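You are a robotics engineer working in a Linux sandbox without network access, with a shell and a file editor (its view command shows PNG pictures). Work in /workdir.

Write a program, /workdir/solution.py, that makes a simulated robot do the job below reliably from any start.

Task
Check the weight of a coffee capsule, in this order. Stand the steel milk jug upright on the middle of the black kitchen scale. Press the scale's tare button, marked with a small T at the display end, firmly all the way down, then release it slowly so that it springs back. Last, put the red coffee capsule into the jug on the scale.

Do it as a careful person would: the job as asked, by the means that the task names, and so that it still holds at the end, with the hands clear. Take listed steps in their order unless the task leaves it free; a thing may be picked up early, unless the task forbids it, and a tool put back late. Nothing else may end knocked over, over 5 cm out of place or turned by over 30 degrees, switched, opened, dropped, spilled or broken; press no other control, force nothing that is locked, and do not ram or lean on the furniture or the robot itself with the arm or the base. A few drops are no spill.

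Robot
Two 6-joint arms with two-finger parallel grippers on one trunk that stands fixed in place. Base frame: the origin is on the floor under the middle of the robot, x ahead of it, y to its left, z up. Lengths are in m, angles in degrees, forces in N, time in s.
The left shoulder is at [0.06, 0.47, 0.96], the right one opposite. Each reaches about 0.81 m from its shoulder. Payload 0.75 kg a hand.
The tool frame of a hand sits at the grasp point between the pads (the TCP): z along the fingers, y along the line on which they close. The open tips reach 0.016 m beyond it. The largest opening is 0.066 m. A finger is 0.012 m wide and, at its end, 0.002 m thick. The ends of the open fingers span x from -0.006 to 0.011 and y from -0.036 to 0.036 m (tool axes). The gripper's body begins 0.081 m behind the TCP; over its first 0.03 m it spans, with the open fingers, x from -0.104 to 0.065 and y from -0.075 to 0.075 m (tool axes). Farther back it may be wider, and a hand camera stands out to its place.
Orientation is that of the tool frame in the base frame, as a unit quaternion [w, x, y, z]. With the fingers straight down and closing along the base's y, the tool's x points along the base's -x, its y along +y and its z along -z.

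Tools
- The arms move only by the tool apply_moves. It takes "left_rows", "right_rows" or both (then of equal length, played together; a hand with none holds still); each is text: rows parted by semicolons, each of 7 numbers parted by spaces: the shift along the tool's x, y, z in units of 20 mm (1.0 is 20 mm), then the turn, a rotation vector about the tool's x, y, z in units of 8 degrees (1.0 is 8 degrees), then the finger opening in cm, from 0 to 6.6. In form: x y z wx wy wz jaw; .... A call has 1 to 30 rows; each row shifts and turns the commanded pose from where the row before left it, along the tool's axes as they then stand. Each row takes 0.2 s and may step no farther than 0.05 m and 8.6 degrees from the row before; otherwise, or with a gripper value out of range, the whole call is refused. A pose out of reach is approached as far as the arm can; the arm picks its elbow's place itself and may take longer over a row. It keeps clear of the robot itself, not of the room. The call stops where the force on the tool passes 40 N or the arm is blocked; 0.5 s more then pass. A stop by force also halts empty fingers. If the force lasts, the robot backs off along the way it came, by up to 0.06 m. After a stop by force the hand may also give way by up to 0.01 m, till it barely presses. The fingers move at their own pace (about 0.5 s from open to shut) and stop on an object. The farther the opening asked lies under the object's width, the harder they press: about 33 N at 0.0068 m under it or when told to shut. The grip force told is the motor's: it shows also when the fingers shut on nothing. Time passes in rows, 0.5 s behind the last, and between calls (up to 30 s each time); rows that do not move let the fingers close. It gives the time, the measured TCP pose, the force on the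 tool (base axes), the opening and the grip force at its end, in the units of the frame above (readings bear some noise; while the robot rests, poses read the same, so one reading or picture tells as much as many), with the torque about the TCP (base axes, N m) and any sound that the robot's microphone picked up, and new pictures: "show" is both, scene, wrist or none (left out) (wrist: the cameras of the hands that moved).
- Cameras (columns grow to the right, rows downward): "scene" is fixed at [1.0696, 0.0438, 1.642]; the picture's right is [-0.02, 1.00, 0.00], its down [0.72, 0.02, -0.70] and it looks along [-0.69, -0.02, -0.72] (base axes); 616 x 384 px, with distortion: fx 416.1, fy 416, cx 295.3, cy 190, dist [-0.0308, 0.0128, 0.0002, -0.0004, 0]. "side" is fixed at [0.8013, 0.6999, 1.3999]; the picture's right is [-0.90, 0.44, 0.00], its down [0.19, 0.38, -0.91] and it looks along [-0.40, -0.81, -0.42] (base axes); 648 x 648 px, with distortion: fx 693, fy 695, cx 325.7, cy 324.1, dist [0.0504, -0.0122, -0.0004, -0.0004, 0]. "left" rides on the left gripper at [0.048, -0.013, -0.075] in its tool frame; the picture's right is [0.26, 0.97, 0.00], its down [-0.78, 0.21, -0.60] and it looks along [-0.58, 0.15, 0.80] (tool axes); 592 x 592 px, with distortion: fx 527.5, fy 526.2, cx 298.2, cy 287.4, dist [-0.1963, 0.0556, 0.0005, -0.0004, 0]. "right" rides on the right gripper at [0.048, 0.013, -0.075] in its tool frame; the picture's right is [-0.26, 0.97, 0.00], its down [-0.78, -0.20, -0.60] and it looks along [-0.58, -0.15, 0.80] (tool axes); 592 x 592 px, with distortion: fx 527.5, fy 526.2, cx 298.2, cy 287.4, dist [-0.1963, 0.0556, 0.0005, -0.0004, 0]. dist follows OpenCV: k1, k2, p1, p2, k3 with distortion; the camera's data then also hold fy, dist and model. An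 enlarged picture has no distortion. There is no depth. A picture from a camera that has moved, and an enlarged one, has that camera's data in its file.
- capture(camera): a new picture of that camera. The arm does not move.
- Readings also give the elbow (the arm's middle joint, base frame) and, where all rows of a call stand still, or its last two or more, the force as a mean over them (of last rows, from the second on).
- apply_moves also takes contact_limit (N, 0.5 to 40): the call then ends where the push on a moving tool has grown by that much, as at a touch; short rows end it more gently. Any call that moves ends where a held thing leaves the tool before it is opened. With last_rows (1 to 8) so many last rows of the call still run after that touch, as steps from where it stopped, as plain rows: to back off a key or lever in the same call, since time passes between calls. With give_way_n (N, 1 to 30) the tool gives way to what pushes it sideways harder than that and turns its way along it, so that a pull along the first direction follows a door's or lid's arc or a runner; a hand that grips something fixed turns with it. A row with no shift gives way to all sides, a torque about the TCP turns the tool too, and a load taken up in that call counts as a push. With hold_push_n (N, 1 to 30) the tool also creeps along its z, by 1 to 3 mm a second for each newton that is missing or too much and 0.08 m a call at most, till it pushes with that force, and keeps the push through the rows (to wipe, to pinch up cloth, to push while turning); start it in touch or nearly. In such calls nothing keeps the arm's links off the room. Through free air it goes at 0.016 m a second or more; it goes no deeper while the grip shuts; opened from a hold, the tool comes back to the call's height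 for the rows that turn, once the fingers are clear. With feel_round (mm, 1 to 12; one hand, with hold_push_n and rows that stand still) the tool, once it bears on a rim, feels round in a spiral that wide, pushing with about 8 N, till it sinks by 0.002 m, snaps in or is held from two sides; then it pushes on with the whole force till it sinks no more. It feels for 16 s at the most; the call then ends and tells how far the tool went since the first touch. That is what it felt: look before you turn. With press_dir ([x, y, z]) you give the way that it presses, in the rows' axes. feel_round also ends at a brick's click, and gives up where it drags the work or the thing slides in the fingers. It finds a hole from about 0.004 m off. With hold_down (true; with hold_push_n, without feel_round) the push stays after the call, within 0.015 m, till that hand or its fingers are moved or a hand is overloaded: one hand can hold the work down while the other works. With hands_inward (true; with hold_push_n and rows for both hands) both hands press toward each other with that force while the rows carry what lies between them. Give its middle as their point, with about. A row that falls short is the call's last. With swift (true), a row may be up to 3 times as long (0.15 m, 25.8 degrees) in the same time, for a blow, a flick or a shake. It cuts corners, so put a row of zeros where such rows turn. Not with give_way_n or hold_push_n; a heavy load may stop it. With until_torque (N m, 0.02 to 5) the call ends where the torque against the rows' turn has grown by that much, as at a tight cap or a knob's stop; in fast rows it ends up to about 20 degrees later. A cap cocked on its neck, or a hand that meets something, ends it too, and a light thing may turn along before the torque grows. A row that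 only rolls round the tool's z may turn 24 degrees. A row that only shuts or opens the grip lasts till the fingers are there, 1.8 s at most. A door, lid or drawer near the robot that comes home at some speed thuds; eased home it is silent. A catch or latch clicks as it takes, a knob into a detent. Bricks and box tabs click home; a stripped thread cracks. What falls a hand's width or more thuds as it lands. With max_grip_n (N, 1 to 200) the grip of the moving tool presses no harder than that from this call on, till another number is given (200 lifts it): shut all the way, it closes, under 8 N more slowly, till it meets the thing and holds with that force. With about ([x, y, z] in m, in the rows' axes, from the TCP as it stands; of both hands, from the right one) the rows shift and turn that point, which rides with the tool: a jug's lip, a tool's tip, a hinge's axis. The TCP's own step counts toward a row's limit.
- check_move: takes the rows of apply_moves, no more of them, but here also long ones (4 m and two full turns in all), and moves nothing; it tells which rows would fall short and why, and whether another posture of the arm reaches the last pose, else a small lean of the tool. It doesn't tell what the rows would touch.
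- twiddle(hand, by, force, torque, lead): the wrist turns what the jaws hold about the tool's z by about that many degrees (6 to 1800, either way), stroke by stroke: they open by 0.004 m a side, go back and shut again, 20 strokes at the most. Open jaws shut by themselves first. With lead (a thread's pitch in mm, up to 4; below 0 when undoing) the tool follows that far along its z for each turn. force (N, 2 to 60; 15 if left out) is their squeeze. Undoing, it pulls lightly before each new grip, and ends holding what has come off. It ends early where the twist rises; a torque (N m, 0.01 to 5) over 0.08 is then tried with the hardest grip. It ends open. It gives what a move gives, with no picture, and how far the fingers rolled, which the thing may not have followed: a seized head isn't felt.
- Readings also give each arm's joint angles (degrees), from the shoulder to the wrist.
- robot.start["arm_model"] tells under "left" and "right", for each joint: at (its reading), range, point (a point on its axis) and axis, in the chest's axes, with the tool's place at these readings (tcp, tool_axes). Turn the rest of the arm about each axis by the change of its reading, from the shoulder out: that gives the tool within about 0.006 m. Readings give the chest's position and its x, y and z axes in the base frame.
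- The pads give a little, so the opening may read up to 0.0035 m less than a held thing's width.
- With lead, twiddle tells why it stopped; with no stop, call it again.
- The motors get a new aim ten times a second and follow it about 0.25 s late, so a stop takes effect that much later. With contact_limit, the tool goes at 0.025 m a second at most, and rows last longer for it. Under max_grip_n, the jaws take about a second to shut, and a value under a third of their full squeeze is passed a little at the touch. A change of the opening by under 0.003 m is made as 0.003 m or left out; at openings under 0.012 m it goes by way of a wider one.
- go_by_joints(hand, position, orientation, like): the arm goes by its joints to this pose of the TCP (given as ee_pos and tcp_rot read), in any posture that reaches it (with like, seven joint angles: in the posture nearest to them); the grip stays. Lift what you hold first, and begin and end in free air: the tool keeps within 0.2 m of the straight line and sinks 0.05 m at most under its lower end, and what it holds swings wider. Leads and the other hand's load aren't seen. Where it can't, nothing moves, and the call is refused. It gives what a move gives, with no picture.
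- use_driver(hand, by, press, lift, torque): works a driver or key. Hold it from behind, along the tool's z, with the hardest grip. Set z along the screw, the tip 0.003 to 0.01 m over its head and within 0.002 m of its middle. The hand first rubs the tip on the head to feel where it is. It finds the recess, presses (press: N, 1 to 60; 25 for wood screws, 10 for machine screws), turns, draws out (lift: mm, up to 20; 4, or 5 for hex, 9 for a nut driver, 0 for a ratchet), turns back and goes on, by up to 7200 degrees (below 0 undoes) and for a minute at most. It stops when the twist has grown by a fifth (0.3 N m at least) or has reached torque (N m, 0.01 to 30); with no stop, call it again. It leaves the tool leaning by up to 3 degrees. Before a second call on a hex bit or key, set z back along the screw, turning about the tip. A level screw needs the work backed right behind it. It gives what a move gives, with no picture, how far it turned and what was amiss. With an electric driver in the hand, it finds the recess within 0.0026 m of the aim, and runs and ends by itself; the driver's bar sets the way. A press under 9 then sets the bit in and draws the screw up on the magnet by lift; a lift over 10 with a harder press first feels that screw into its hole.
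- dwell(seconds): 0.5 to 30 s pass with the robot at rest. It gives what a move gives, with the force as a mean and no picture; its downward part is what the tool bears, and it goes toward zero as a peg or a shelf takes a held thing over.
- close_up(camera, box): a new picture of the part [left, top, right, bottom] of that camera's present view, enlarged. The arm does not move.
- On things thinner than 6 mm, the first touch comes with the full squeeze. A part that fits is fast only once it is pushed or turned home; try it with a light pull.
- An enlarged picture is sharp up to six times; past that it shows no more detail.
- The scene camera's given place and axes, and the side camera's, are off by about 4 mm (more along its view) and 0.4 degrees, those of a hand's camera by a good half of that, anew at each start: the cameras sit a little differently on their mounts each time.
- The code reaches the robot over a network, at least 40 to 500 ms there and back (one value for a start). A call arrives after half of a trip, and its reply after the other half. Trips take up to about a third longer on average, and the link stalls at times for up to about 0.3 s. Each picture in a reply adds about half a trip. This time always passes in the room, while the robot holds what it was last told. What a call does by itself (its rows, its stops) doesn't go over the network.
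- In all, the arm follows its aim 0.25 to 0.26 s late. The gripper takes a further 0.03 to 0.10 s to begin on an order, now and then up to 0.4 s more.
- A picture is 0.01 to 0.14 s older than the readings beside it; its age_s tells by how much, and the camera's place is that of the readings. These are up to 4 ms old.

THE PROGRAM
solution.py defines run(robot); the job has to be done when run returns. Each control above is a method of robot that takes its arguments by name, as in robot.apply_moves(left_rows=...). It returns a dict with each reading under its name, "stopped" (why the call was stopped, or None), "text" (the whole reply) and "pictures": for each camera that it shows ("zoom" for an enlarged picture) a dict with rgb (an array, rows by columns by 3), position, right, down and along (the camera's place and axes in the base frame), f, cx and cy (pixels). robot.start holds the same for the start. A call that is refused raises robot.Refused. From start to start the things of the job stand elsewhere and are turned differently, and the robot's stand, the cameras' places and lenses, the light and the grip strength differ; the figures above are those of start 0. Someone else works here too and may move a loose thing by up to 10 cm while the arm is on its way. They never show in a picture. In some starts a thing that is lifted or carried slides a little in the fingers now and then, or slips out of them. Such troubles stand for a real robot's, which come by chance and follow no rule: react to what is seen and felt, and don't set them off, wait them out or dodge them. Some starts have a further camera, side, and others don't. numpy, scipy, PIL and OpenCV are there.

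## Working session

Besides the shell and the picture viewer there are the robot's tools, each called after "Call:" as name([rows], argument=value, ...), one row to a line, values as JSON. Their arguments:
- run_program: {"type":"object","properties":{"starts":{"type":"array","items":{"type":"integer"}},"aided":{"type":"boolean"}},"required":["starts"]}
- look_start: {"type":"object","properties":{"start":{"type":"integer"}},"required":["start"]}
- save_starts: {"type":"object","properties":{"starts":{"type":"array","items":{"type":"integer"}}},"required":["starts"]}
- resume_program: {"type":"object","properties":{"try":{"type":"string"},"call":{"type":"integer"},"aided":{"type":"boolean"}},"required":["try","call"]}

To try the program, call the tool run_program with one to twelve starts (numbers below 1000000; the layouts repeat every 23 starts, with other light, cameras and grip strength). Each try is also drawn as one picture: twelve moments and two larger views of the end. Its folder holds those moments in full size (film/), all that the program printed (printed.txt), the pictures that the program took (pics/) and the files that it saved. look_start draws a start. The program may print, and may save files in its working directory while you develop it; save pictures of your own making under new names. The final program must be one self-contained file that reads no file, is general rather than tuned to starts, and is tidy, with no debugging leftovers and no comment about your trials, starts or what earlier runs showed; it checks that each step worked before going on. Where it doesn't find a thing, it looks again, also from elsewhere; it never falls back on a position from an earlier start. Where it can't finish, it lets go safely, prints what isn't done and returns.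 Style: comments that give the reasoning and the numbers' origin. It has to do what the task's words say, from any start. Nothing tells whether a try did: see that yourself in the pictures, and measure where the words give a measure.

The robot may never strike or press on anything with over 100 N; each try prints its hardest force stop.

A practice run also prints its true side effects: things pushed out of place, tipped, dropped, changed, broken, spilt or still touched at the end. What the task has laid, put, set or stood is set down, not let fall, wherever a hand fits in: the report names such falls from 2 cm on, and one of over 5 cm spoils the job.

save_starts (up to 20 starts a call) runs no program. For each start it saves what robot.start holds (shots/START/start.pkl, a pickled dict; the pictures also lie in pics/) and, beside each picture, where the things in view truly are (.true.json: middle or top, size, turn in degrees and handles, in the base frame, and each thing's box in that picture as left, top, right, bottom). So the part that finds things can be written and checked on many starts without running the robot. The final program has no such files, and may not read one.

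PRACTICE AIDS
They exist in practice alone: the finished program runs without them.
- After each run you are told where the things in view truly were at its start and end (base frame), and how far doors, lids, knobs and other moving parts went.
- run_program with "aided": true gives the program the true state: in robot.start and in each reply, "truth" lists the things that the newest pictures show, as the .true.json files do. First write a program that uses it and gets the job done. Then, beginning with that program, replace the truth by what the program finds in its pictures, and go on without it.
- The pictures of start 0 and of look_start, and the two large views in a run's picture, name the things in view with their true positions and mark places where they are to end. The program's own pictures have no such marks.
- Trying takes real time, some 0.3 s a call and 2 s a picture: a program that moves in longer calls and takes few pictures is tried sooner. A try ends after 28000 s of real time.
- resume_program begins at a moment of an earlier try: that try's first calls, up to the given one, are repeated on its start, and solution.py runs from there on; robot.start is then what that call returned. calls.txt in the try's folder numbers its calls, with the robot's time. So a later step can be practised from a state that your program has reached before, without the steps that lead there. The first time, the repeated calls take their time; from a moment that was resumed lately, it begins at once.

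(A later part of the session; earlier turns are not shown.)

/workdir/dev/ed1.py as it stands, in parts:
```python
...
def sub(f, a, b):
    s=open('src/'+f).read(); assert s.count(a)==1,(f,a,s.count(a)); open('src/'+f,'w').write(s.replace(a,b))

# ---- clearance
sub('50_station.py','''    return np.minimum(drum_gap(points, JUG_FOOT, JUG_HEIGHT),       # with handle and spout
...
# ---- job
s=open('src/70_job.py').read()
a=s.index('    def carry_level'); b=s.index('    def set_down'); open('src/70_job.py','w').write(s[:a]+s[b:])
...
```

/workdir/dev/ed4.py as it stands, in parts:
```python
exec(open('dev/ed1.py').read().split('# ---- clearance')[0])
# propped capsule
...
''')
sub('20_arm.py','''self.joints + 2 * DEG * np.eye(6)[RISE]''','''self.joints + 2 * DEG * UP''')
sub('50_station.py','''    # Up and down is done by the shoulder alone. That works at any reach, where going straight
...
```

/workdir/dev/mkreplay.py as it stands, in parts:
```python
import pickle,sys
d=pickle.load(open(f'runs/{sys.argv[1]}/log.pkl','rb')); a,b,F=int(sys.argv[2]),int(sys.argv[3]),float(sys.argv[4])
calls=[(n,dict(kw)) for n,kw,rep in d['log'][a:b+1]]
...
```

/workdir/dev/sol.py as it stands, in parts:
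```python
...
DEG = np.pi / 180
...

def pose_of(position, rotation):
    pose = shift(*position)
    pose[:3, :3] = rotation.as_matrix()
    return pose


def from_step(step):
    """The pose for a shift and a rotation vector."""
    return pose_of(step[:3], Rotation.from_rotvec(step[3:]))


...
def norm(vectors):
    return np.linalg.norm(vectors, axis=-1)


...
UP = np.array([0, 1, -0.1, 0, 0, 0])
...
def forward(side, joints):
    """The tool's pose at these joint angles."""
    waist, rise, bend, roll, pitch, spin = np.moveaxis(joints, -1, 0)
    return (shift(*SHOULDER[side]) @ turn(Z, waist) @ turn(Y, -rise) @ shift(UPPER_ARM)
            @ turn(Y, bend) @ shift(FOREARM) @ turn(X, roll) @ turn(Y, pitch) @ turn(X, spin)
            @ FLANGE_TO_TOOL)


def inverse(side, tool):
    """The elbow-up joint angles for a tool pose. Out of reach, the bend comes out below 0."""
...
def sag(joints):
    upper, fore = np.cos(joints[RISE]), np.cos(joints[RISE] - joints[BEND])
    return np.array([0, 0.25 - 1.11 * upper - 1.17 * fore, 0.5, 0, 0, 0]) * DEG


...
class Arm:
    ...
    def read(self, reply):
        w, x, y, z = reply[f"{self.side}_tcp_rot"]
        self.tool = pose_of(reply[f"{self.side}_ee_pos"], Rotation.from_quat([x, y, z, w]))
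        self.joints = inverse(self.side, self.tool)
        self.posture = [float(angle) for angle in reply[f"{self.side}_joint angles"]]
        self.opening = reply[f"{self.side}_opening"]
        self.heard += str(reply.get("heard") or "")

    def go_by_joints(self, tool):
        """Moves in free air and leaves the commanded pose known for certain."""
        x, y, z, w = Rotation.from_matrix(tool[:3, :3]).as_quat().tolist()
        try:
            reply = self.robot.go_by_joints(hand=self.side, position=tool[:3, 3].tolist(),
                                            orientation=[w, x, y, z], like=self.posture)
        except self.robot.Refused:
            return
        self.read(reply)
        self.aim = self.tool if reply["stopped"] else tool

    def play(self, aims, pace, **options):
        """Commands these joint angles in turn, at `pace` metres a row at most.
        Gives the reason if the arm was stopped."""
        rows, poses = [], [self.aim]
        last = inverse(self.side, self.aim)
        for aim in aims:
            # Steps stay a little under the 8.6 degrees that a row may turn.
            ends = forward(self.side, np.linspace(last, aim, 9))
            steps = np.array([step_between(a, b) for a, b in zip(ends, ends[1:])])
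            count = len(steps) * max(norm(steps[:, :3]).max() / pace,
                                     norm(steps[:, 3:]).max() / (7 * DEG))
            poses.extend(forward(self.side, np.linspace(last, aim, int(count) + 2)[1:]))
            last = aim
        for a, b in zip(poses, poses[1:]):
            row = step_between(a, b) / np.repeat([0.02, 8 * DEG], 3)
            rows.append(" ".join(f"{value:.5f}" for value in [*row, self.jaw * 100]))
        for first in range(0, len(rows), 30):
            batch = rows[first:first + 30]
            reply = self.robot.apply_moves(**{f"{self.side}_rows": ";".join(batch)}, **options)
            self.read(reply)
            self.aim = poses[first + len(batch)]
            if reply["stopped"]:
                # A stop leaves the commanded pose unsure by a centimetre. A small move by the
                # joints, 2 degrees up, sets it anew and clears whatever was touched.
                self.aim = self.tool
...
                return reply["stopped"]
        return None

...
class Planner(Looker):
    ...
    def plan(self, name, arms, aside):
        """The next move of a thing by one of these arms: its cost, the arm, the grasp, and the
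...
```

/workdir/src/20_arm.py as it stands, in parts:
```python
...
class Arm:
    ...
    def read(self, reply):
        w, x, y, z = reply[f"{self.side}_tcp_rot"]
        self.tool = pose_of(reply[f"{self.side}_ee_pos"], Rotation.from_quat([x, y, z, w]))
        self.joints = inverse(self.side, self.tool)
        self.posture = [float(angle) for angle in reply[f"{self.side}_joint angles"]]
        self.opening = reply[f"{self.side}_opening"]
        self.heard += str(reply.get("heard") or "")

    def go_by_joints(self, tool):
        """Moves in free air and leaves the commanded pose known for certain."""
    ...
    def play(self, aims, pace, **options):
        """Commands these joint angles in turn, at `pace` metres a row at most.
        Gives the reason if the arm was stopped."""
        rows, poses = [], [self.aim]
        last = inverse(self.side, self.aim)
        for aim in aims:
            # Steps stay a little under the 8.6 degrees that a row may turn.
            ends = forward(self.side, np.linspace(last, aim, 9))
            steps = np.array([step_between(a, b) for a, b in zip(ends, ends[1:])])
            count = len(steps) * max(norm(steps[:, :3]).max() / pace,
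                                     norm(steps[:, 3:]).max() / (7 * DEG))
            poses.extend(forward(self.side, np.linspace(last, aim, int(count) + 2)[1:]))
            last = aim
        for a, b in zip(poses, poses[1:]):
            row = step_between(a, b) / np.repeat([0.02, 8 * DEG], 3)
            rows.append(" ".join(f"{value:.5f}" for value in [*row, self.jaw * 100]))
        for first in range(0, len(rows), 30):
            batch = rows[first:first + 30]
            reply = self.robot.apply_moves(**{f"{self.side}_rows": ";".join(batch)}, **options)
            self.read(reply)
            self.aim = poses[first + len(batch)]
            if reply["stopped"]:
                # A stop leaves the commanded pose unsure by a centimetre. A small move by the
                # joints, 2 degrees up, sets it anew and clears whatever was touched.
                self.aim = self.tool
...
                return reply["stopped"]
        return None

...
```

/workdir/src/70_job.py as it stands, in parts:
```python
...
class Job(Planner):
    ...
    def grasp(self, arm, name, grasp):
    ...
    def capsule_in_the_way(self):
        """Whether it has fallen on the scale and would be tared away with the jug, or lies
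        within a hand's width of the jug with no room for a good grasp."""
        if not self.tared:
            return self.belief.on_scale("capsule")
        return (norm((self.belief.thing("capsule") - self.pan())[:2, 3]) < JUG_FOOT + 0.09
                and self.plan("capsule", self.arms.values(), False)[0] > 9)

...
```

```bash
cd /workdir && cat > dev/aims.py <<'EOF'
# joint aims against readings, from a log: python3 dev/aims.py run side first last
import sys,pickle
from sol import *
np.set_printoptions(linewidth=200,suppress=True,precision=2)
d=pickle.load(open(f'runs/{sys.argv[1]}/log.pkl','rb')); side=sys.argv[2]; a,b=int(sys.argv[3]),int(sys.argv[4])
def tool(r):
    w,x,y,z=r[side+'_tcp_rot']; return pose_of(r[side+'_ee_pos'],Rotation.from_quat([x,y,z,w]))
aim=None
for i,(n,kw,r) in enumerate(d['log']):
    if n=='go_by_joints' and kw['hand']==side:
        w,x,y,z=kw['orientation']; aim=pose_of(kw['position'],Rotation.from_quat([x,y,z,w]))
    elif n=='apply_moves' and side+'_rows' in kw:
        for row in kw[side+'_rows'].split(';'):
            v=np.array(row.split(),float)[:6]*np.repeat([.02,8*DEG],3); aim=aim@from_step(v)
        if r['stopped']: aim=tool(r)
    else: continue
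    if a<=i<=b:
        q=inverse(side,tool(r)); qa=inverse(side,aim)
        print(i,'q',q/DEG,'lead',(qa-q+sag(q))/DEG, 'J',r[side+'_joint angles'], r['stopped'] and 'STOP')
EOF
PYTHONPATH=$PYTHONPATH:dev python3 dev/aims.py 037_start244 left 14 50
```

```text
15 q [-62.77  48.53  53.22  26.36  46.53 -37.31] lead [ 0.02 -1.    1.3   0.3  -0.88 -0.31] J [62.7, 30.3, 0.0, 64.4, -26.2, 46.6, 37.1] None
17 q [-62.78  48.52  53.85  26.18  45.81 -37.18] lead [ 0.03 -1.    0.68  0.48 -0.16 -0.43] J [62.8, 30.3, 0.0, 64.9, -26.1, 45.9, 37.1] None
18 q [-61.25  40.3   45.48  25.33  44.78 -35.81] lead [ 0.24 -1.31 -0.26  0.22 -0.59 -0.08] J [61.2, 38.5, 0.0, 56.7, -25.2, 44.7, 35.6] None
19 q [-61.24  40.03  45.86  26.13  44.28 -36.38] lead [-0.12 -1.13  0.86  0.15 -0.15 -0.23] J [61.2, 38.7, 0.0, 57.1, -26.0, 44.2, 36.2] None
20 q [-61.43  39.95  45.79  26.13  44.38 -36.71] lead [ 0.08 -1.04  0.92  0.15 -0.25  0.1 ] J [61.4, 38.8, 0.0, 57.1, -26.0, 44.2, 36.5] None
21 q [-61.31  43.79  44.96  25.97  44.33 -36.35] lead [-0.05  1.67 -0.01  0.31 -0.2  -0.27] J [61.3, 35.0, 0.0, 56.1, -26.0, 44.4, 36.2] None
22 q [-34.67  41.58  39.4   16.46  46.58 -21.97] lead [ 0.26 -1.74 -1.54 -0.17  0.43  0.09] J [34.7, 37.3, 0.0, 50.4, -16.4, 46.8, 22.0] None
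23 q [-35.35  39.72  38.63  17.58  46.15 -23.6 ] lead [ 0.05 -1.33  0.1  -0.32 -0.2   0.34] J [35.3, 39.1, 0.0, 49.8, -17.5, 46.1, 23.4] None
24 q [-34.94  38.96  39.77  17.03  45.9  -23.61] lead [ 0.01 -2.11  0.79 -0.26  0.79  0.91] J [34.9, 39.8, 0.0, 51.0, -17.0, 46.0, 23.5] None
26 q [-34.94  38.98  39.67  16.81  46.2  -23.71] lead [ 0.01 -2.14  0.9  -0.04  0.49  1.02] J [34.9, 39.8, 0.0, 50.9, -16.8, 46.3, 23.7] None
27 q [-36.    51.17  55.93  20.58  40.01 -29.43] lead [ 0.02 -1.57 -5.82 -2.84  6.73  4.31] J [36.0, 27.6, 0.0, 67.2, -20.5, 40.0, 29.3] None
28 q [-36.04  56.6   61.09  23.31  34.68 -33.54] lead [ 0.06 -1.64 -5.96 -3.19  6.25  4.81] J [36.0, 22.2, 0.0, 72.3, -23.1, 34.8, 33.3] None
29 q [-35.66  53.67  46.67   2.04  65.01  -2.74] lead [ -0.02  -6.43 -11.4   -0.02   9.37   0.72] J [35.7, 25.1, 0.0, 58.0, -2.2, 64.9, 2.9] None
30 q [-35.68  53.7   46.67   1.93  65.1   -2.86] lead [  0.    -6.46 -11.4    0.08   9.28   0.84] J [35.7, 25.1, 0.0, 57.9, -2.0, 65.2, 2.8] None
32 q [-39.1   64.99  55.29   2.95  81.88  -5.53] lead [  0.18  -4.63 -10.51  -0.01   9.41   1.17] J [39.1, 13.8, 0.0, 66.6, -3.0, 81.8, 5.4] None
34 q [-43.79  43.46  47.89   2.33  48.45  -1.42] lead [-0.21 -3.98 -6.28 -0.48  5.68  0.76] J [43.8, 35.4, 0.0, 59.1, -2.3, 48.4, 1.4] None
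37 q [-43.83  43.19  47.52   2.37  47.53  -1.36] lead [-0.17 -3.71 -5.91 -0.52  6.61  0.7 ] J [43.8, 35.6, 0.0, 58.7, -2.3, 47.5, 1.2] None
38 q [-44.02  38.32  46.73   2.33  49.38  -1.4 ] lead [-0.11 -3.32 -5.22 -0.5   6.84  0.51] J [44.0, 40.5, 0.0, 58.0, -2.4, 49.5, 1.4] None
39 q [-44.11  38.01  46.27   2.46  49.8   -1.69] lead [-0.04 -3.2  -5.26 -0.65  6.92  0.63] J [44.1, 40.8, 0.0, 57.4, -2.4, 49.9, 1.6] None
40 q [-44.14  37.92  45.49   2.37  50.93  -2.07] lead [ 0.22 -3.14 -4.98 -0.65  6.29  0.99] J [44.1, 40.9, 0.0, 56.6, -2.3, 51.1, 1.9] None
41 q [-44.12  37.87  45.39   2.48  51.19  -1.86] lead [ 0.24 -2.36 -5.38 -0.8   6.53  1.14] J [44.1, 40.9, 0.0, 56.6, -2.5, 51.2, 1.9] None
42 q [-44.06  37.24  44.44   2.16  52.17  -1.84] lead [ 0.   -1.79  0.5   0.    0.    0.  ] J [44.1, 41.5, 0.0, 55.8, -2.1, 52.1, 1.7] STOP
43 q [-44.13  37.3   44.53   2.43  52.12  -1.75] lead [ 0.07  0.14  0.21 -0.27  0.05 -0.09] J [44.1, 41.5, 0.0, 55.7, -2.3, 52.2, 1.7] None
44 q [-44.12  47.47  38.88   2.32  54.32  -1.22] lead [ 0.06  1.09 -0.06 -0.16 -0.37  0.31] J [44.1, 31.3, 0.0, 50.1, -2.3, 54.3, 1.1] None
45 q [-35.45  48.25  33.35   2.55  77.27  -2.22] lead [ 0.14  1.53  0.69  0.2  -0.47 -0.34] J [35.5, 30.6, 0.0, 44.5, -2.6, 77.3, 2.2] None
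46 q [-35.35  48.64  33.26   2.55  77.26  -2.6 ] lead [ 0.05  1.16  0.79  0.2  -0.46  0.04] J [35.3, 30.2, 0.0, 44.5, -2.5, 77.2, 2.5] None
48 q [-38.86  59.22  44.47   3.05  92.86  -4.72] lead [-0.06  0.91  0.45  0.1   0.73 -0.06] J [38.9, 19.6, 0.0, 55.6, -3.0, 92.9, 4.7] None
50 q [-44.11  40.65  40.17   1.95  55.54  -1.37] lead [-0.01 -1.53 -0.17 -0.23 -0.83  0.42] J [44.1, 38.3, 0.0, 51.1, -1.9, 55.7, 1.3] None
```

```bash
cd /workdir && python3 - <<'EOF'
import pickle
d=pickle.load(open('runs/037_start244/log.pkl','rb'))
for i in (24,26,27,28,29):
    n,kw,r=d['log'][i]
    print(i,n,{k:(v if k!='left_rows' else v.split(';')) for k,v in kw.items()}); print(r['text'][:900]); print([k for k in r if not k.startswith(('left','right'))]); print()
EOF
```

```text
24 apply_moves {'left_rows': ['0.15422 0.02640 0.11512 -0.01229 0.05641 0.00963 0.00000', '0.15390 0.02630 0.11526 -0.01224 0.05642 0.00959 0.00000', '0.15358 0.02619 0.11540 -0.01219 0.05644 0.00955 0.00000', '0.15326 0.02608 0.11554 -0.01214 0.05646 0.00951 0.00000', '0.15294 0.02597 0.11568 -0.01209 0.05648 0.00947 0.00000', '0.15263 0.02586 0.11582 -0.01204 0.05649 0.00943 0.00000', '0.15231 0.02575 0.11596 -0.01199 0.05651 0.00939 0.00000', '0.15199 0.02563 0.11610 -0.01194 0.05653 0.00935 0.00000', '0.15167 0.02552 0.11623 -0.01189 0.05655 0.00932 0.00000']}
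clock: 44.3
left_ee_pos: [0.6374, 0.1179, 1.0087]
left_tcp_rot: [0.385, 0.147, 0.909, -0.059]
left_ft_force: [13.6, -9.5, 12.3]
left_wrist_torque: [-0.3, -0.04, 0.07]
left_opening: 0.0039
left_gripper_force: 33.5
left_joint angles: [34.9, 39.8, 0.0, 51.0, -17.0, 46.0, 23.5]
left_elbow: [0.2548, 0.334, 1.1521]
right_ee_pos: [0.3059, -0.4701, 1.16]
right_tcp_rot: [-0.011, 0.001, 1.0, 0.001]
right_ft_force: [4.3, 0.5, 2.3]
right_wrist_torque: [0.06, 0.14, 0.03]
right_opening: 0.066
right_gripper_force: 0.1
right_joint angles: [-0.1, -17.6, 0.0, 89.0, 0.1, 109.9, 0.0]
right_elbow: [0.0261, -0.4701, 1.2641]
left joints allow a turn about the tool's z of: [190.0, -150.0]
chest position: [-0.0001, -0.0003, 0.9602]
chest axes: [[1.0, 0.0, 0.0001], [0.0, 1.0, 0.0001], [-0.0001, -0.0001, 1.0]]
['stopped', 'text', 'clock', 'chest position', 'chest axes', 'truth', 'pictures']

26 apply_moves {'left_rows': ['0.00000 0.00000 0.00000 0.00000 -0.00000 -0.00000 3.60000'], 'max_grip_n': 200}
clock: 47.6
left_ee_pos: [0.6368, 0.118, 1.0089]
left_tcp_rot: [0.383, 0.145, 0.91, -0.06]
left_ft_force: [-9.1, 6.1, -3.5]
left_mean force: [-10.24, 7.55, -4.57]
left_wrist_torque: [-0.18, -0.28, -0.11]
left_opening: 0.0359
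left_gripper_force: 0.0
left_joint angles: [34.9, 39.8, 0.0, 50.9, -16.8, 46.3, 23.7]
left_elbow: [0.2548, 0.334, 1.1521]
left hand out of reach, approached as far as the arm can: row 1 (row 1: the arm can't take that pose from this posture; short by 0.0 m and 3.0 degrees)
right_ee_pos: [0.3058, -0.4701, 1.1601]
right_tcp_rot: [-0.011, 0.001, 1.0, 0.001]
right_ft_force: [3.2, 0.7, 1.5]
right_mean force: [3.23, 0.18, 1.87]
right_wrist_torque: [0.07, 0.13, 0.03]
right_opening: 0.066
right_gripper_force: 0.1
right_joint angles: [-0.1, -17.7, 0.0, 89.0, 0.1, 109.9, 0.0]
right_elbow: [0.0261, -0.4701, 1.2641]
left joints allow a turn about the tool's z of: [200.0, -150.0]
['stopped', 'text', 'clock', 'chest position', 'chest axes', 'truth', 'pictures']

27 apply_moves {'left_rows': ['-0.67888 0.01689 -0.99862 0.05958 -0.24086 -0.10437 3.60000', '-0.67294 0.01175 -0.99659 0.06220 -0.24014 -0.10457 3.60000', '0.00715 0.01334 -0.48864 0.00071 0.00239 0.00009 3.60000', '0.11173 0.06189 -0.48917 -0.03411 0.07762 -0.00022 3.60000', '0.01415 0.01833 -0.48818 -0.00126 0.00438 -0.00052 3.60000', '0.01073 0.01731 -0.48803 -0.00047 0.00215 -0.00079 3.60000']}
clock: 49.8
left_ee_pos: [0.599, 0.1343, 1.0406]
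left_tcp_rot: [0.404, 0.134, 0.902, -0.071]
left_ft_force: [19.8, -14.6, 1.5]
left_wrist_torque: [-0.21, -0.16, -0.08]
left_opening: 0.0359
left_gripper_force: 0.1
left_joint angles: [36.0, 27.6, 0.0, 67.2, -20.5, 40.0, 29.3]
left_elbow: [0.2152, 0.357, 1.1982]
right_ee_pos: [0.3058, -0.4701, 1.1602]
right_tcp_rot: [-0.011, 0.001, 1.0, 0.001]
right_ft_force: [4.2, 0.8, 1.6]
right_wrist_torque: [0.04, 0.09, -0.02]
right_opening: 0.066
right_gripper_force: 0.1
right_joint angles: [-0.1, -17.7, 0.0, 89.0, 0.1, 109.8, 0.0]
right_elbow: [0.0261, -0.4701, 1.2641]
left joints allow a turn about the tool's z of: [200.0, -140.0]
chest position: [0.0, -0.0002, 0.9602]
chest axes: [[1.0, 0.0, 0.0], [0.0, 1.0, 0.0], [0.0, 0.0, 1.0]]
['stopped', 'text', 'clock', 'chest position', 'chest axes', 'truth', 'pictures']

28 apply_moves {'left_rows': ['-0.52684 0.07792 -0.72119 0.06822 -0.38842 -0.12490 3.60000', '-0.52989 0.05447 -0.72006 0.08482 -0.38364 -0.11971 3.60000']}
clock: 51.1
left_ee_pos: [0.5904, 0.1397, 1.0747]
left_tcp_rot: [0.445, 0.12, 0.882, -0.096]
left_ft_force: [18.7, -13.8, 5.4]
left_wrist_torque: [0.13, 0.26, 0.14]
left_opening: 0.0359
left_gripper_force: 0.1
left_joint angles: [36.0, 22.2, 0.0, 72.3, -23.1, 34.8, 33.3]
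left_elbow: [0.1961, 0.3711, 1.215]
right_ee_pos: [0.3058, -0.4701, 1.1602]
right_tcp_rot: [-0.01, 0.001, 1.0, 0.001]
right_ft_force: [2.5, 0.0, 1.4]
right_wrist_torque: [0.04, 0.14, 0.02]
right_opening: 0.066
right_gripper_force: 0.1
right_joint angles: [-0.1, -17.7, 0.0, 89.0, 0.1, 109.8, 0.0]
right_elbow: [0.0261, -0.4701, 1.2641]
left joints allow a turn about the tool's z of: [210.0, -140.0]
chest position: [0.0, -0.0002, 0.9602]
chest axes: [[1.0, 0.0, 0.0], [0.0, 1.0, 0.0], [0.0, 0.0, 1.0]]
['stopped', 'text', 'clock', 'chest position', 'chest axes', 'truth', 'pictures']

29 apply_moves {'left_rows': ['1.05001 0.16761 0.82771 -0.01156 -0.00771 -0.10652 3.60000', '0.05440 0.00073 -0.12106 -0.08293 0.48415 0.22242 3.60000', '0.12372 -0.10117 -0.19283 0.01603 0.50771 0.25814 3.60000', '0.18291 -0.20024 -0.25959 0.11221 0.51664 0.30188 3.60000', '0.23272 -0.29518 -0.31965 0.20270 0.51192 0.35277 3.60000', '0.27402 -0.38490 -0.37158 0.28491 0.49511 0.40972 3.60000', '0.30776 -0.46861 -0.41423 0.35669 0.46833 0.47156 3.60000']}
clock: 53.5
left_ee_pos: [0.539, 0.1343, 1.0734]
left_tcp_rot: [0.266, 0.275, 0.921, -0.074]
left_ft_force: [-19.6, 14.2, -10.2]
left_wrist_torque: [-0.11, -0.26, 0.01]
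left_opening: 0.0359
left_gripper_force: 0.1
left_joint angles: [35.7, 25.1, 0.0, 58.0, -2.2, 64.9, 2.9]
left_elbow: [0.207, 0.3639, 1.2062]
right_ee_pos: [0.3058, -0.47, 1.1603]
right_tcp_rot: [-0.01, 0.001, 1.0, 0.001]
right_ft_force: [3.2, 0.6, 1.1]
right_wrist_torque: [0.04, 0.11, 0.02]
right_opening: 0.066
right_gripper_force: 0.0
right_joint angles: [-0.1, -17.7, 0.0, 89.0, 0.1, 109.8, 0.0]
right_elbow: [0.025, -0.4699, 1.264]
left joints allow a turn about the tool's z of: [170.0, -170.0]
chest position: [0.0, -0.0002, 0.9602]
chest axes: [[1.0, 0.0, 0.0], [0.0, 1.0, 0.0], [0.0, 0.0, 1.0]]
['stopped', 'text', 'clock', 'chest position', 'chest axes', 'truth', 'pictures']
```

```bash
cd /workdir && cat > dev/oor.py <<'EOF'
import pickle,glob,sys
n=0
for f in sorted(sum([glob.glob(f'runs/{p}_*/log.pkl') for p in sys.argv[1:]],[])):
    try: d=pickle.load(open(f,'rb'))
    except Exception: continue
    n+=1
    for i,(nm,kw,r) in enumerate(d['log']):
        for l in r.get('text','').split('\n'):
            if 'reach' in l or 'short' in l: print(f[5:-8],i,nm,'maxgrip' if 'max_grip_n' in kw else '',len(str(kw.get('left_rows') or kw.get('right_rows')).split(';')),r.get('stopped'),l[:200],[k for k in r if 'reach' in k])
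print(n)
EOF
timeout 550 python3 dev/oor.py 02[0-9] 03[0-9]
```

```text
037_start244 26 apply_moves maxgrip 1 None left hand out of reach, approached as far as the arm can: row 1 (row 1: the arm can't take that pose from this posture; short by 0.0 m and 3.0 degrees) ['left hand out of reach, approached as far as the arm can']
141
```

```bash
cd /workdir && sed -i "s/        if r\['stopped'\]: aim=tool(r)/        if r['stopped'] or (len(sys.argv)>5 and 'out of reach' in r['text']): aim=tool(r)/" dev/aims.py && PYTHONPATH=$PYTHONPATH:dev python3 dev/aims.py 037_start244 left 24 41 x | cut -c1-110; ls runs | wc -l; timeout 500 python3 dev/oor.py 00[0-9] 01[0-9] | cut -c1-220 | tail -30
```

```text
24 q [-34.94  38.96  39.77  17.03  45.9  -23.61] lead [ 0.01 -2.11  0.79 -0.26  0.79  0.91] J [34.9, 39.8, 0.0
26 q [-34.94  38.98  39.67  16.81  46.2  -23.71] lead [ 0.   -1.78  0.5   0.    0.    0.  ] J [34.9, 39.8, 0.0
27 q [-36.    51.17  55.93  20.58  40.01 -29.43] lead [ 0.03 -0.96 -5.65 -2.63  5.95  3.13] J [36.0, 27.6, 0.0
28 q [-36.04  56.6   61.09  23.31  34.68 -33.54] lead [ 0.07 -0.97 -5.64 -2.71  5.41  3.38] J [36.0, 22.2, 0.0
29 q [-35.66  53.67  46.67   2.04  65.01  -2.74] lead [  0.06  -5.5  -10.67  -0.33   8.15   0.03] J [35.7, 25.
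30 q [-35.68  53.7   46.67   1.93  65.1   -2.86] lead [  0.09  -5.52 -10.67  -0.22   8.07   0.15] J [35.7, 25.
32 q [-39.1   64.99  55.29   2.95  81.88  -5.53] lead [ 0.25 -3.54 -9.48 -0.39  8.02  0.46] J [39.1, 13.8, 0.0
34 q [-43.79  43.46  47.89   2.33  48.45  -1.42] lead [-0.22 -3.78 -7.08 -0.45  5.18  0.01] J [43.8, 35.4, 0.0
37 q [-43.83  43.19  47.52   2.37  47.53  -1.36] lead [-0.18 -3.52 -6.7  -0.49  6.1  -0.05] J [43.8, 35.6, 0.0
38 q [-44.02  38.32  46.73   2.33  49.38  -1.4 ] lead [-0.14 -3.3  -6.41 -0.56  6.54 -0.19] J [44.0, 40.5, 0.0
39 q [-44.11  38.01  46.27   2.46  49.8   -1.69] lead [-0.06 -3.18 -6.46 -0.72  6.63 -0.06] J [44.1, 40.8, 0.0
40 q [-44.14  37.92  45.49   2.37  50.93  -2.07] lead [ 0.19 -3.12 -6.16 -0.72  5.99  0.29] J [44.1, 40.9, 0.0
41 q [-44.12  37.87  45.39   2.48  51.19  -1.86] lead [ 0.22 -2.3  -6.48 -0.87  6.19  0.44] J [44.1, 40.9, 0.0
213Traceback (most recent call last):
  File "/workdir/dev/oor.py", line 7, in <module>
    for i,(nm,kw,r) in enumerate(d['log']):
                                 ~^^^^^^^
TypeError: list indices must be integers or slices, not str
```

```bash
cd /workdir && python3 - <<'EOF'
exec(open('dev/ed1.py').read().split('# ---- clearance')[0])
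sub('20_arm.py','''            if reply["stopped"]:
                # A stop leaves the commanded pose unsure by a centimetre. A small move by the
                # joints, 2 degrees up, sets it anew and clears whatever was touched.
                self.aim = self.tool
                self.go_by_joints(forward(self.side, self.joints + 2 * DEG * UP))
                return reply["stopped"]
''','''            if reply["stopped"] or "out of reach" in reply["text"]:
                # Either leaves the commanded pose unsure by a centimetre or some degrees. A small
                # move by the joints, 2 degrees up, sets it anew and clears whatever was touched.
                self.aim = self.tool
                self.go_by_joints(forward(self.side, self.joints + 2 * DEG * UP))
                return reply["stopped"] or "fell short of a pose"
''')
sub('70_job.py','''        """Whether it has fallen on the scale and would be tared away with the jug, or lies
        within a hand's width of the jug with no room for a good grasp."""''','''        """Whether it has fallen on the scale and would be tared away with the jug, or lies in
        reach within a hand's width of the jug, with no room for a good grasp."""''')
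sub('70_job.py','''and self.plan("capsule", self.arms.values(), False)[0] > 9)''','''and 9 < self.plan("capsule", self.arms.values(), False)[0] < np.inf)''')
EOF
dev/build.sh dev/dbg.py; grep -E "PLAN |CLEAR|GRASP|STOP|TARE" runs/037_start245/debug.txt | cut -c1-130 | tail -32
```

```text
PLAN #10 jug c3.9 left lean45 bend36 roll29 gap 50 -> [687.  179.7 909.1] yaw 120
PLAN #14 jug c4.0 left lean45 bend34 roll34 gap 50 -> [690.8 178.6 913.3] yaw 120
GRASP #19 jug opening 4.6
TARE off [ 0.  -2.7] true [ 0.5 -1.3]
PLAN #49 capsule c2.1 left lean45 bend36 roll5 gap 11 -> jug
PLAN #53 capsule c1.7 left lean45 bend36 roll11 gap 11 -> jug
GRASP #58 capsule opening 26.0
PLAN #82 jug c6.6 left lean45 bend32 roll17 gap 68 -> [455.  190.  898.4] yaw 135
PLAN #84 jug c6.2 left lean45 bend32 roll17 gap 68 -> [455.  190.  898.6] yaw 135
GRASP #91 jug opening 5.1
CLEAR_SCALE #97 
PLAN #101 capsule c6.8 left lean40 bend40 roll5 gap 3 -> [500.  295.  898.8] yaw -30
PLAN #104 capsule c6.4 left lean40 bend40 roll6 gap 3 -> [500.  295.  898.8] yaw -30
GRASP #110 capsule opening 26.9
CLEAR_SCALE #116 
PLAN #120 jug c3.9 left lean45 bend99 roll-41 gap 50 -> [691.2 178.6 917. ] yaw 120
PLAN #125 jug c3.5 left lean45 bend101 roll-22 gap 52 -> [691.5 179.1 917.3] yaw 120
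GRASP #131 jug opening 6.0
  STOP 133 stopped in row 14 (left hand): the held thing left the tool; the commanded pose is now the measured one
TARE off [-0.7 -0.4] true [-1.2 -0.8]
PLAN #174 capsule c0.4 left lean0 bend67 roll13 gap 24 -> jug
PLAN #178 capsule c0.0 left lean0 bend68 roll13 gap 22 -> jug
GRASP #184 capsule opening 26.9
```

Call:
run_program(starts=[218,241,251,252,253,254,255,256,257,258,259,260], aided=true)

```text
start 218: the program ran to its end; ended at 158 s after 85 calls; force stops 3, the hardest at 40 N; side effects: none; picture: runs/038_start218/film.png
truly, at the start (base frame, m): milk pitcher middle [0.299, -0.134, 0.945], turned 124.0 degrees; kitchen scale pan top [0.523, 0.08, 0.918], turned -90.0 degrees; kitchen scale tare button middle [0.419, 0.025, 0.919], slid to -0.0 (shut 0.0, open 0.002); coffee capsule middle [0.519, -0.098, 0.913], turned 15.0 degrees; saucer middle [0.515, -0.22, 0.91], turned -90.0 degrees; kitchen scale middle [0.505, 0.08, 0.909], turned -90.0 degrees
truly, at the end (base frame, m): milk pitcher middle [0.518, 0.096, 0.963], turned 121.0 degrees; kitchen scale pan top [0.523, 0.08, 0.918], turned -90.0 degrees; kitchen scale tare button middle [0.419, 0.025, 0.919], slid to -0.0 (shut 0.0, open 0.002); saucer middle [0.515, -0.22, 0.91], turned -90.0 degrees; teaspoon middle [0.62, -0.38, 0.907], turned -6.0 degrees
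truly, parts that move: kitchen scale tare button slides from 0 (shut) to 2 (open) mm: -0 at the start, -0 to 2 on the way, -0 at the end
Done.

start 241: the program ran to its end; ended at 196 s after 104 calls; force stops 0; side effects: none; picture: runs/038_start241/film.png
truly, at the start (base frame, m): milk pitcher middle [0.299, -0.134, 0.945], turned 124.0 degrees; kitchen scale pan top [0.523, 0.08, 0.918], turned -90.0 degrees; kitchen scale tare button middle [0.419, 0.025, 0.919], slid to -0.0 (shut 0.0, open 0.002); coffee capsule middle [0.519, -0.098, 0.913], turned 15.0 degrees; saucer middle [0.515, -0.22, 0.91], turned -90.0 degrees; kitchen scale middle [0.505, 0.08, 0.909], turned -90.0 degrees
truly, at the end (base frame, m): milk pitcher middle [0.515, 0.094, 0.963], turned 120.0 degrees; kitchen scale pan top [0.523, 0.08, 0.918], turned -90.0 degrees; kitchen scale tare button middle [0.419, 0.025, 0.919], slid to -0.0 (shut 0.0, open 0.002); coffee capsule middle [0.517, 0.073, 0.936], turned 67.0 degrees; saucer middle [0.515, -0.22, 0.91], turned -90.0 degrees; teaspoon middle [0.62, -0.38, 0.907], turned -6.0 degrees
truly, parts that move: kitchen scale tare button slides from 0 (shut) to 2 (open) mm: -0 at the start, -0 to 2 on the way, -0 at the end
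Done.

start 251: the program ran to its end; ended at 155 s after 94 calls; force stops 0; side effects: none; picture: runs/038_start251/film.png
truly, at the start (base frame, m): milk pitcher middle [0.432, -0.093, 0.945], turned -68.0 degrees; kitchen scale pan top [0.628, 0.093, 0.918], turned -90.0 degrees; kitchen scale tare button middle [0.524, 0.038, 0.919], slid to -0.0 (shut 0.0, open 0.002); coffee capsule middle [0.626, -0.074, 0.913], turned -148.0 degrees; kitchen scale middle [0.61, 0.093, 0.909], turned -90.0 degrees
truly, at the end (base frame, m): milk pitcher middle [0.636, 0.083, 0.963], turned -62.0 degrees; kitchen scale tare button middle [0.524, 0.038, 0.919], slid to -0.0 (shut 0.0, open 0.002); teaspoon middle [0.62, -0.48, 0.907], turned -6.0 degrees
truly, parts that move: kitchen scale tare button slides from 0 (shut) to 2 (open) mm: -0 at the start, -0 to 2 on the way, -0 at the end
Trouble: the left arm stopped in row 7 (left hand): the held thing left the tool; the commanded pose is now the measured one.
Done.

start 252: the program ran to its end; ended at 262 s after 168 calls; force stops 0; side effects: none; picture: runs/038_start252/film.png
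truly, at the start (base frame, m): milk pitcher middle [0.35, -0.113, 0.945], turned 97.0 degrees; kitchen scale pan top [0.506, 0.08, 0.918], turned -90.0 degrees; kitchen scale tare button middle [0.402, 0.025, 0.919], slid to -0.0 (shut 0.0, open 0.002); coffee capsule middle [0.507, -0.102, 0.913], turned -67.0 degrees; kitchen scale middle [0.488, 0.08, 0.909], turned -90.0 degrees; saucer middle [0.498, -0.22, 0.91], turned -90.0 degrees
truly, at the end (base frame, m): milk pitcher middle [0.5, 0.101, 0.963], turned 103.0 degrees; kitchen scale pan top [0.506, 0.08, 0.918], turned -90.0 degrees; kitchen scale tare button middle [0.402, 0.025, 0.919], slid to -0.0 (shut 0.0, open 0.002); coffee capsule middle [0.504, 0.083, 0.935], turned -143.0 degrees; saucer middle [0.498, -0.22, 0.91], turned -90.0 degrees; teaspoon middle [0.62, -0.38, 0.907], turned -6.0 degrees
truly, parts that move: kitchen scale tare button slides from 0 (shut) to 2 (open) mm: -0 at the start, -0 to 2 on the way, -0 at the end
Trouble: the capsule is no longer in front of the hand.
Trouble: the left arm stopped in row 5 (left hand): the held thing left the tool; the commanded pose is now the measured one.
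Trouble: the capsule has been moved.
Done.

start 253: the program ran to its end; ended at 143 s after 80 calls; force stops 0; side effects: none; picture: runs/038_start253/film.png
truly, at the start (base frame, m): milk pitcher middle [0.426, -0.132, 0.945], turned -67.0 degrees; kitchen scale pan top [0.673, 0.18, 0.918], turned -90.0 degrees; kitchen scale tare button middle [0.569, 0.125, 0.919], slid to -0.0 (shut 0.0, open 0.002); coffee capsule middle [0.556, -0.076, 0.913], turned 92.0 degrees
truly, at the end (base frame, m): milk pitcher middle [0.688, 0.167, 0.963], turned -36.0 degrees; kitchen scale pan top [0.673, 0.18, 0.918], turned -90.0 degrees; kitchen scale tare button middle [0.569, 0.125, 0.919], slid to -0.0 (shut 0.0, open 0.002); coffee capsule middle [0.668, 0.188, 0.944], turned 118.0 degrees
truly, parts that move: kitchen scale tare button slides from 0 (shut) to 2 (open) mm: -0 at the start, -0 to 2 on the way, -0 at the end
Done.

start 254: the program ran to its end; ended at 145 s after 89 calls; force stops 0; side effects: none; picture: runs/038_start254/film.png
truly, at the start (base frame, m): milk pitcher middle [0.313, -0.128, 0.945], turned -135.0 degrees; kitchen scale pan top [0.628, 0.078, 0.918], turned -90.0 degrees; kitchen scale tare button middle [0.524, 0.023, 0.919], slid to -0.0 (shut 0.0, open 0.002); coffee capsule middle [0.541, -0.082, 0.913], turned -24.0 degrees; saucer middle [0.62, -0.222, 0.91], turned -90.0 degrees; kitchen scale middle [0.61, 0.078, 0.909], turned -90.0 degrees
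truly, at the end (base frame, m): milk pitcher middle [0.633, 0.06, 0.963], turned -74.0 degrees; kitchen scale pan top [0.628, 0.078, 0.918], turned -90.0 degrees; kitchen scale tare button middle [0.524, 0.023, 0.919], slid to -0.0 (shut 0.0, open 0.002); coffee capsule middle [0.636, 0.075, 0.935], turned 91.0 degrees; teaspoon middle [0.62, -0.48, 0.907], turned -6.0 degrees
truly, parts that move: kitchen scale tare button slides from 0 (shut) to 2 (open) mm: -0 at the start, -0 to 2 on the way, -0 at the end
Trouble: the capsule has been moved.
Done.

start 255: the program ran to its end; ended at 278 s after 136 calls; force stops 1, the hardest at 40 N; side effects: none; picture: runs/038_start255/film.png
truly, at the start (base frame, m): milk pitcher middle [0.452, -0.164, 0.945], turned -52.0 degrees; kitchen scale pan top [0.616, 0.03, 0.918], turned -90.0 degrees; kitchen scale tare button middle [0.512, -0.025, 0.919], slid to -0.0 (shut 0.0, open 0.002); coffee capsule middle [0.666, -0.11, 0.913], turned -135.0 degrees; saucer middle [0.608, -0.27, 0.91], turned -90.0 degrees
truly, at the end (base frame, m): milk pitcher middle [0.621, 0.008, 0.963], turned -78.0 degrees; kitchen scale pan top [0.616, 0.03, 0.918], turned -90.0 degrees; kitchen scale tare button middle [0.512, -0.025, 0.919], slid to -0.0 (shut 0.0, open 0.002)
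truly, parts that move: kitchen scale tare button slides from 0 (shut) to 2 (open) mm: -0 at the start, -0 to 2 on the way, -0 at the end
Trouble: the jug has been moved.
Done.

start 256: the program ran to its end; ended at 264 s after 159 calls; force stops 0; side effects: none; picture: runs/038_start256/film.png
truly, at the start (base frame, m): milk pitcher middle [0.365, -0.148, 0.945], turned -30.0 degrees; kitchen scale pan top [0.551, 0.08, 0.918], turned -90.0 degrees; kitchen scale tare button middle [0.447, 0.025, 0.919], slid to -0.0 (shut 0.0, open 0.002); coffee capsule middle [0.541, -0.098, 0.913], turned -130.0 degrees; kitchen scale middle [0.533, 0.08, 0.909], turned -90.0 degrees; saucer middle [0.543, -0.22, 0.91], turned -90.0 degrees
truly, at the end (base frame, m): milk pitcher middle [0.564, 0.069, 0.963], turned -50.0 degrees; kitchen scale pan top [0.551, 0.08, 0.918], turned -90.0 degrees; kitchen scale tare button middle [0.447, 0.025, 0.919], slid to -0.0 (shut 0.0, open 0.002); saucer middle [0.543, -0.22, 0.91], turned -90.0 degrees; teaspoon middle [0.62, -0.38, 0.907], turned -6.0 degrees
truly, parts that move: kitchen scale tare button slides from 0 (shut) to 2 (open) mm: -0 at the start, -0 to 2 on the way, -0 at the end
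Trouble: the jug has been moved.
Trouble: the jug has been moved.
Trouble: the left arm stopped in row 6 (left hand): the held thing left the tool; the commanded pose is now the measured one.
Done.

start 257: the program ran to its end; ended at 126 s after 77 calls; force stops 0; side effects: none; picture: runs/038_start257/film.png
truly, at the start (base frame, m): milk pitcher middle [0.398, 0.062, 0.945], turned 137.0 degrees; kitchen scale pan top [0.594, 0.23, 0.918], turned -90.0 degrees; kitchen scale tare button middle [0.49, 0.175, 0.919], slid to -0.0 (shut 0.0, open 0.002); coffee capsule middle [0.503, 0.085, 0.913], turned -62.0 degrees; kitchen scale middle [0.576, 0.23, 0.909], turned -90.0 degrees
truly, at the end (base frame, m): milk pitcher middle [0.584, 0.244, 0.963], turned 136.0 degrees; kitchen scale pan top [0.594, 0.23, 0.918], turned -90.0 degrees; kitchen scale tare button middle [0.49, 0.175, 0.919], slid to -0.0 (shut 0.0, open 0.002); coffee capsule middle [0.597, 0.233, 0.935], turned -9.0 degrees; kitchen scale middle [0.576, 0.23, 0.909], turned -90.0 degrees
truly, parts that move: kitchen scale tare button slides from 0 (shut) to 2 (open) mm: -0 at the start, -0 to 2 on the way, -0 at the end
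Done.

start 258: the program ran to its end; ended at 124 s after 77 calls; force stops 0; side effects: none; picture: runs/038_start258/film.png
truly, at the start (base frame, m): milk pitcher middle [0.386, -0.026, 0.945], turned -163.0 degrees; kitchen scale pan top [0.628, 0.197, 0.918], turned -90.0 degrees; kitchen scale tare button middle [0.524, 0.142, 0.919], slid to -0.0 (shut 0.0, open 0.002); coffee capsule middle [0.445, 0.106, 0.913], turned 42.0 degrees; kitchen scale middle [0.61, 0.197, 0.909], turned -90.0 degrees
truly, at the end (base frame, m): milk pitcher middle [0.612, 0.202, 0.963], turned 167.0 degrees; kitchen scale pan top [0.628, 0.197, 0.918], turned -90.0 degrees; kitchen scale tare button middle [0.524, 0.142, 0.919], slid to -0.0 (shut 0.0, open 0.002)
truly, parts that move: kitchen scale tare button slides from 0 (shut) to 2 (open) mm: -0 at the start, -0 to 2 on the way, -0 at the end
Done.

start 259: the program ran to its end; ended at 155 s after 87 calls; force stops 0; side effects: none; picture: runs/038_start259/film.png
truly, at the start (base frame, m): milk pitcher middle [0.355, 0.006, 0.945], turned -36.0 degrees; kitchen scale pan top [0.537, 0.28, 0.918], turned -90.0 degrees; kitchen scale tare button middle [0.433, 0.225, 0.919], slid to -0.0 (shut 0.0, open 0.002); coffee capsule middle [0.531, 0.138, 0.913], turned -20.0 degrees; kitchen scale middle [0.519, 0.28, 0.909], turned -90.0 degrees; saucer middle [0.529, -0.02, 0.91], turned -90.0 degrees
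truly, at the end (base frame, m): milk pitcher middle [0.553, 0.268, 0.963], turned -22.0 degrees; kitchen scale pan top [0.537, 0.28, 0.918], turned -90.0 degrees; kitchen scale tare button middle [0.433, 0.225, 0.919], slid to -0.0 (shut 0.0, open 0.002); coffee capsule middle [0.536, 0.275, 0.935], turned -62.0 degrees; kitchen scale middle [0.519, 0.28, 0.909], turned -90.0 degrees
truly, parts that move: kitchen scale tare button slides from 0 (shut) to 2 (open) mm: -0 at the start, -0 to 2 on the way, -0 at the end
Trouble: the jug has been moved.
Done.

start 260: the program ran to its end; ended at 205 s after 107 calls; force stops 0; side effects: none; picture: runs/038_start260/film.png
truly, at the start (base frame, m): milk pitcher middle [0.362, -0.122, 0.945], turned 136.0 degrees; kitchen scale pan top [0.628, 0.117, 0.918], turned -90.0 degrees; kitchen scale tare button middle [0.524, 0.062, 0.919], slid to -0.0 (shut 0.0, open 0.002); coffee capsule middle [0.45, 0.063, 0.913], turned 159.0 degrees; kitchen scale middle [0.61, 0.117, 0.909], turned -90.0 degrees
truly, at the end (base frame, m): milk pitcher middle [0.619, 0.129, 0.963], turned 126.0 degrees; kitchen scale pan top [0.628, 0.117, 0.918], turned -90.0 degrees; kitchen scale tare button middle [0.524, 0.062, 0.919], slid to -0.0 (shut 0.0, open 0.002)
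truly, parts that move: kitchen scale tare button slides from 0 (shut) to 2 (open) mm: -0 at the start, -0 to 2 on the way, -0 at the end
Trouble: the jug has been moved.
Done.
```

```bash
cd /workdir && cat > dev/fin.py <<'EOF'
# last true places in a log: python3 dev/fin.py PREFIX
import pickle,glob,sys,numpy as np
for f in sorted(glob.glob(f'runs/{sys.argv[1]}_*/log.pkl')):
    d=pickle.load(open(f,'rb')); T={}
    for i,(n,kw,r) in enumerate(d['log']):
        for t in r.get('truth',[]): T[t['name']]=(i,t)
    j=T['milk pitcher'][1]; y=np.radians(j['yaw']); ax=np.array(j['centre'][:2])-.0175*np.array([np.cos(y),np.sin(y)]); i,c=T['coffee capsule']
    print(f[5:-8],'jug off %.1f tilt %s'%(1000*np.linalg.norm(ax-T['kitchen scale pan'][1]['top'][:2]),j['tilt']),'| capsule seen at call %d of %d: r %.0f z %.3f'%(i,len(d['log']),1000*np.linalg.norm(ax-c['centre'][:2]),c['centre'][2]))
EOF
python3 dev/fin.py 038; for s in 218 255; do grep -B3 -A3 "STOP.*force" runs/038_start$s/debug.txt | cut -c1-130; done
```

```text
038_start218 jug off 4.1 tilt 0 | capsule seen at call 85 of 86: r 11 z 0.936
038_start241 jug off 1.4 tilt 0 | capsule seen at call 104 of 105: r 9 z 0.936
038_start251 jug off 5.5 tilt 0 | capsule seen at call 94 of 95: r 19 z 0.936
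038_start252 jug off 4.5 tilt 0 | capsule seen at call 168 of 169: r 1 z 0.935
038_start253 jug off 2.8 tilt 0 | capsule seen at call 80 of 81: r 12 z 0.944
038_start254 jug off 1.2 tilt 0 | capsule seen at call 89 of 90: r 8 z 0.935
038_start255 jug off 5.1 tilt 0 | capsule seen at call 136 of 137: r 12 z 0.935
038_start256 jug off 3.0 tilt 0 | capsule seen at call 159 of 160: r 11 z 0.936
038_start257 jug off 3.2 tilt 0 | capsule seen at call 77 of 78: r 1 z 0.935
038_start258 jug off 1.5 tilt 0 | capsule seen at call 75 of 78: r 1 z 0.935
038_start259 jug off 5.4 tilt 0 | capsule seen at call 87 of 88: r 1 z 0.935
038_start260 jug off 2.5 tilt 0 | capsule seen at call 105 of 108: r 3 z 0.936
  #56 t114 left to [523. -99. 917.] miss [-2.5  1.1 -1.1] bend 27 open 45.9 F [-23.0, 28.5, -3.6]
  #57 t115 left to [523. -99. 917.] miss [ 0.6 -1.7  2.2] bend 26 open 45.9 F [2.1, -3.2, 4.4]
GRASP #58 capsule opening 25.8
  STOP 59 stopped in row 6 (left hand): the force on the tool passed its limit at 40 N (the readings are from after the stop); the
  #60 t121 left to [ 525. -102.  975.] miss [ -0.7   2.2 -39.1] bend 27 open 25.8 F [3.5, -4.9, -0.9]
  STOP 61 stopped in row 3 (left hand): the force on the tool passed its limit at 40 N (the readings are from after the stop); the
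  #62 t124 left to [ 525. -102.  975.] miss [ -0.3   1.9 -36.7] bend 27 open 25.8 F [-0.6, 1.7, -1.3]
  #63 t126 left to [ 525. -102.  975.] miss [ 0.6 -0.4 -2.9] bend 26 open 25.8 F [15.0, -19.4, -2.1]
PLAN_DROP #63 lean25 bend42 roll-2
  STOP 64 stopped in row 3 (left hand): the force on the tool passed its limit at 40 N (the readings are from after the stop); the
  #65 t128 left to [ 522.  -97. 1068.] miss [  3.8  -4.4 -66.6] bend 26 open 25.8 F [15.3, -19.6, 3.9]
  #66 t130 left to [ 522.  -97. 1068.] miss [ 0.7 -0.4 -2.6] bend 25 open 25.8 F [-1.7, 4.4, -10.1]
  #67 t132 left to [ 523.   82. 1062.] miss [2.  0.9 4.3] bend 42 open 25.8 F [21.4, -17.8, 8.4]
 #52 SEE left jug there 0.82/0.9  chg [-0.9 -0.   0.1] err [4.  3.9 1.3] (0.963, 0) table 899.7
  #54 t112 left to [605.  -9. 997.] miss [0.2 0.7 0.2] bend 23 open 35.8 F [-27.6, 21.9, -7.4]
GRASP #55 jug opening 6.5
  STOP 56 stopped in row 8 (left hand): the force on the tool passed its limit at 40 N (the readings are from after the stop); the
  #57 t117 left to [ 602.   -6. 1055.] miss [ 0.1 -1.7 -1.2] bend 21 open 6.1 F [7.1, -4.9, 1.8]
  #58 t118 left to [ 602.   -6. 1055.] miss [ 0.5 -0.6 -2. ] bend 21 open 6.1 F [24.1, -19.6, 5.4]
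PLAN_CARRY #58 n2 aside 0..0 capsule gap 76 bend 20
```

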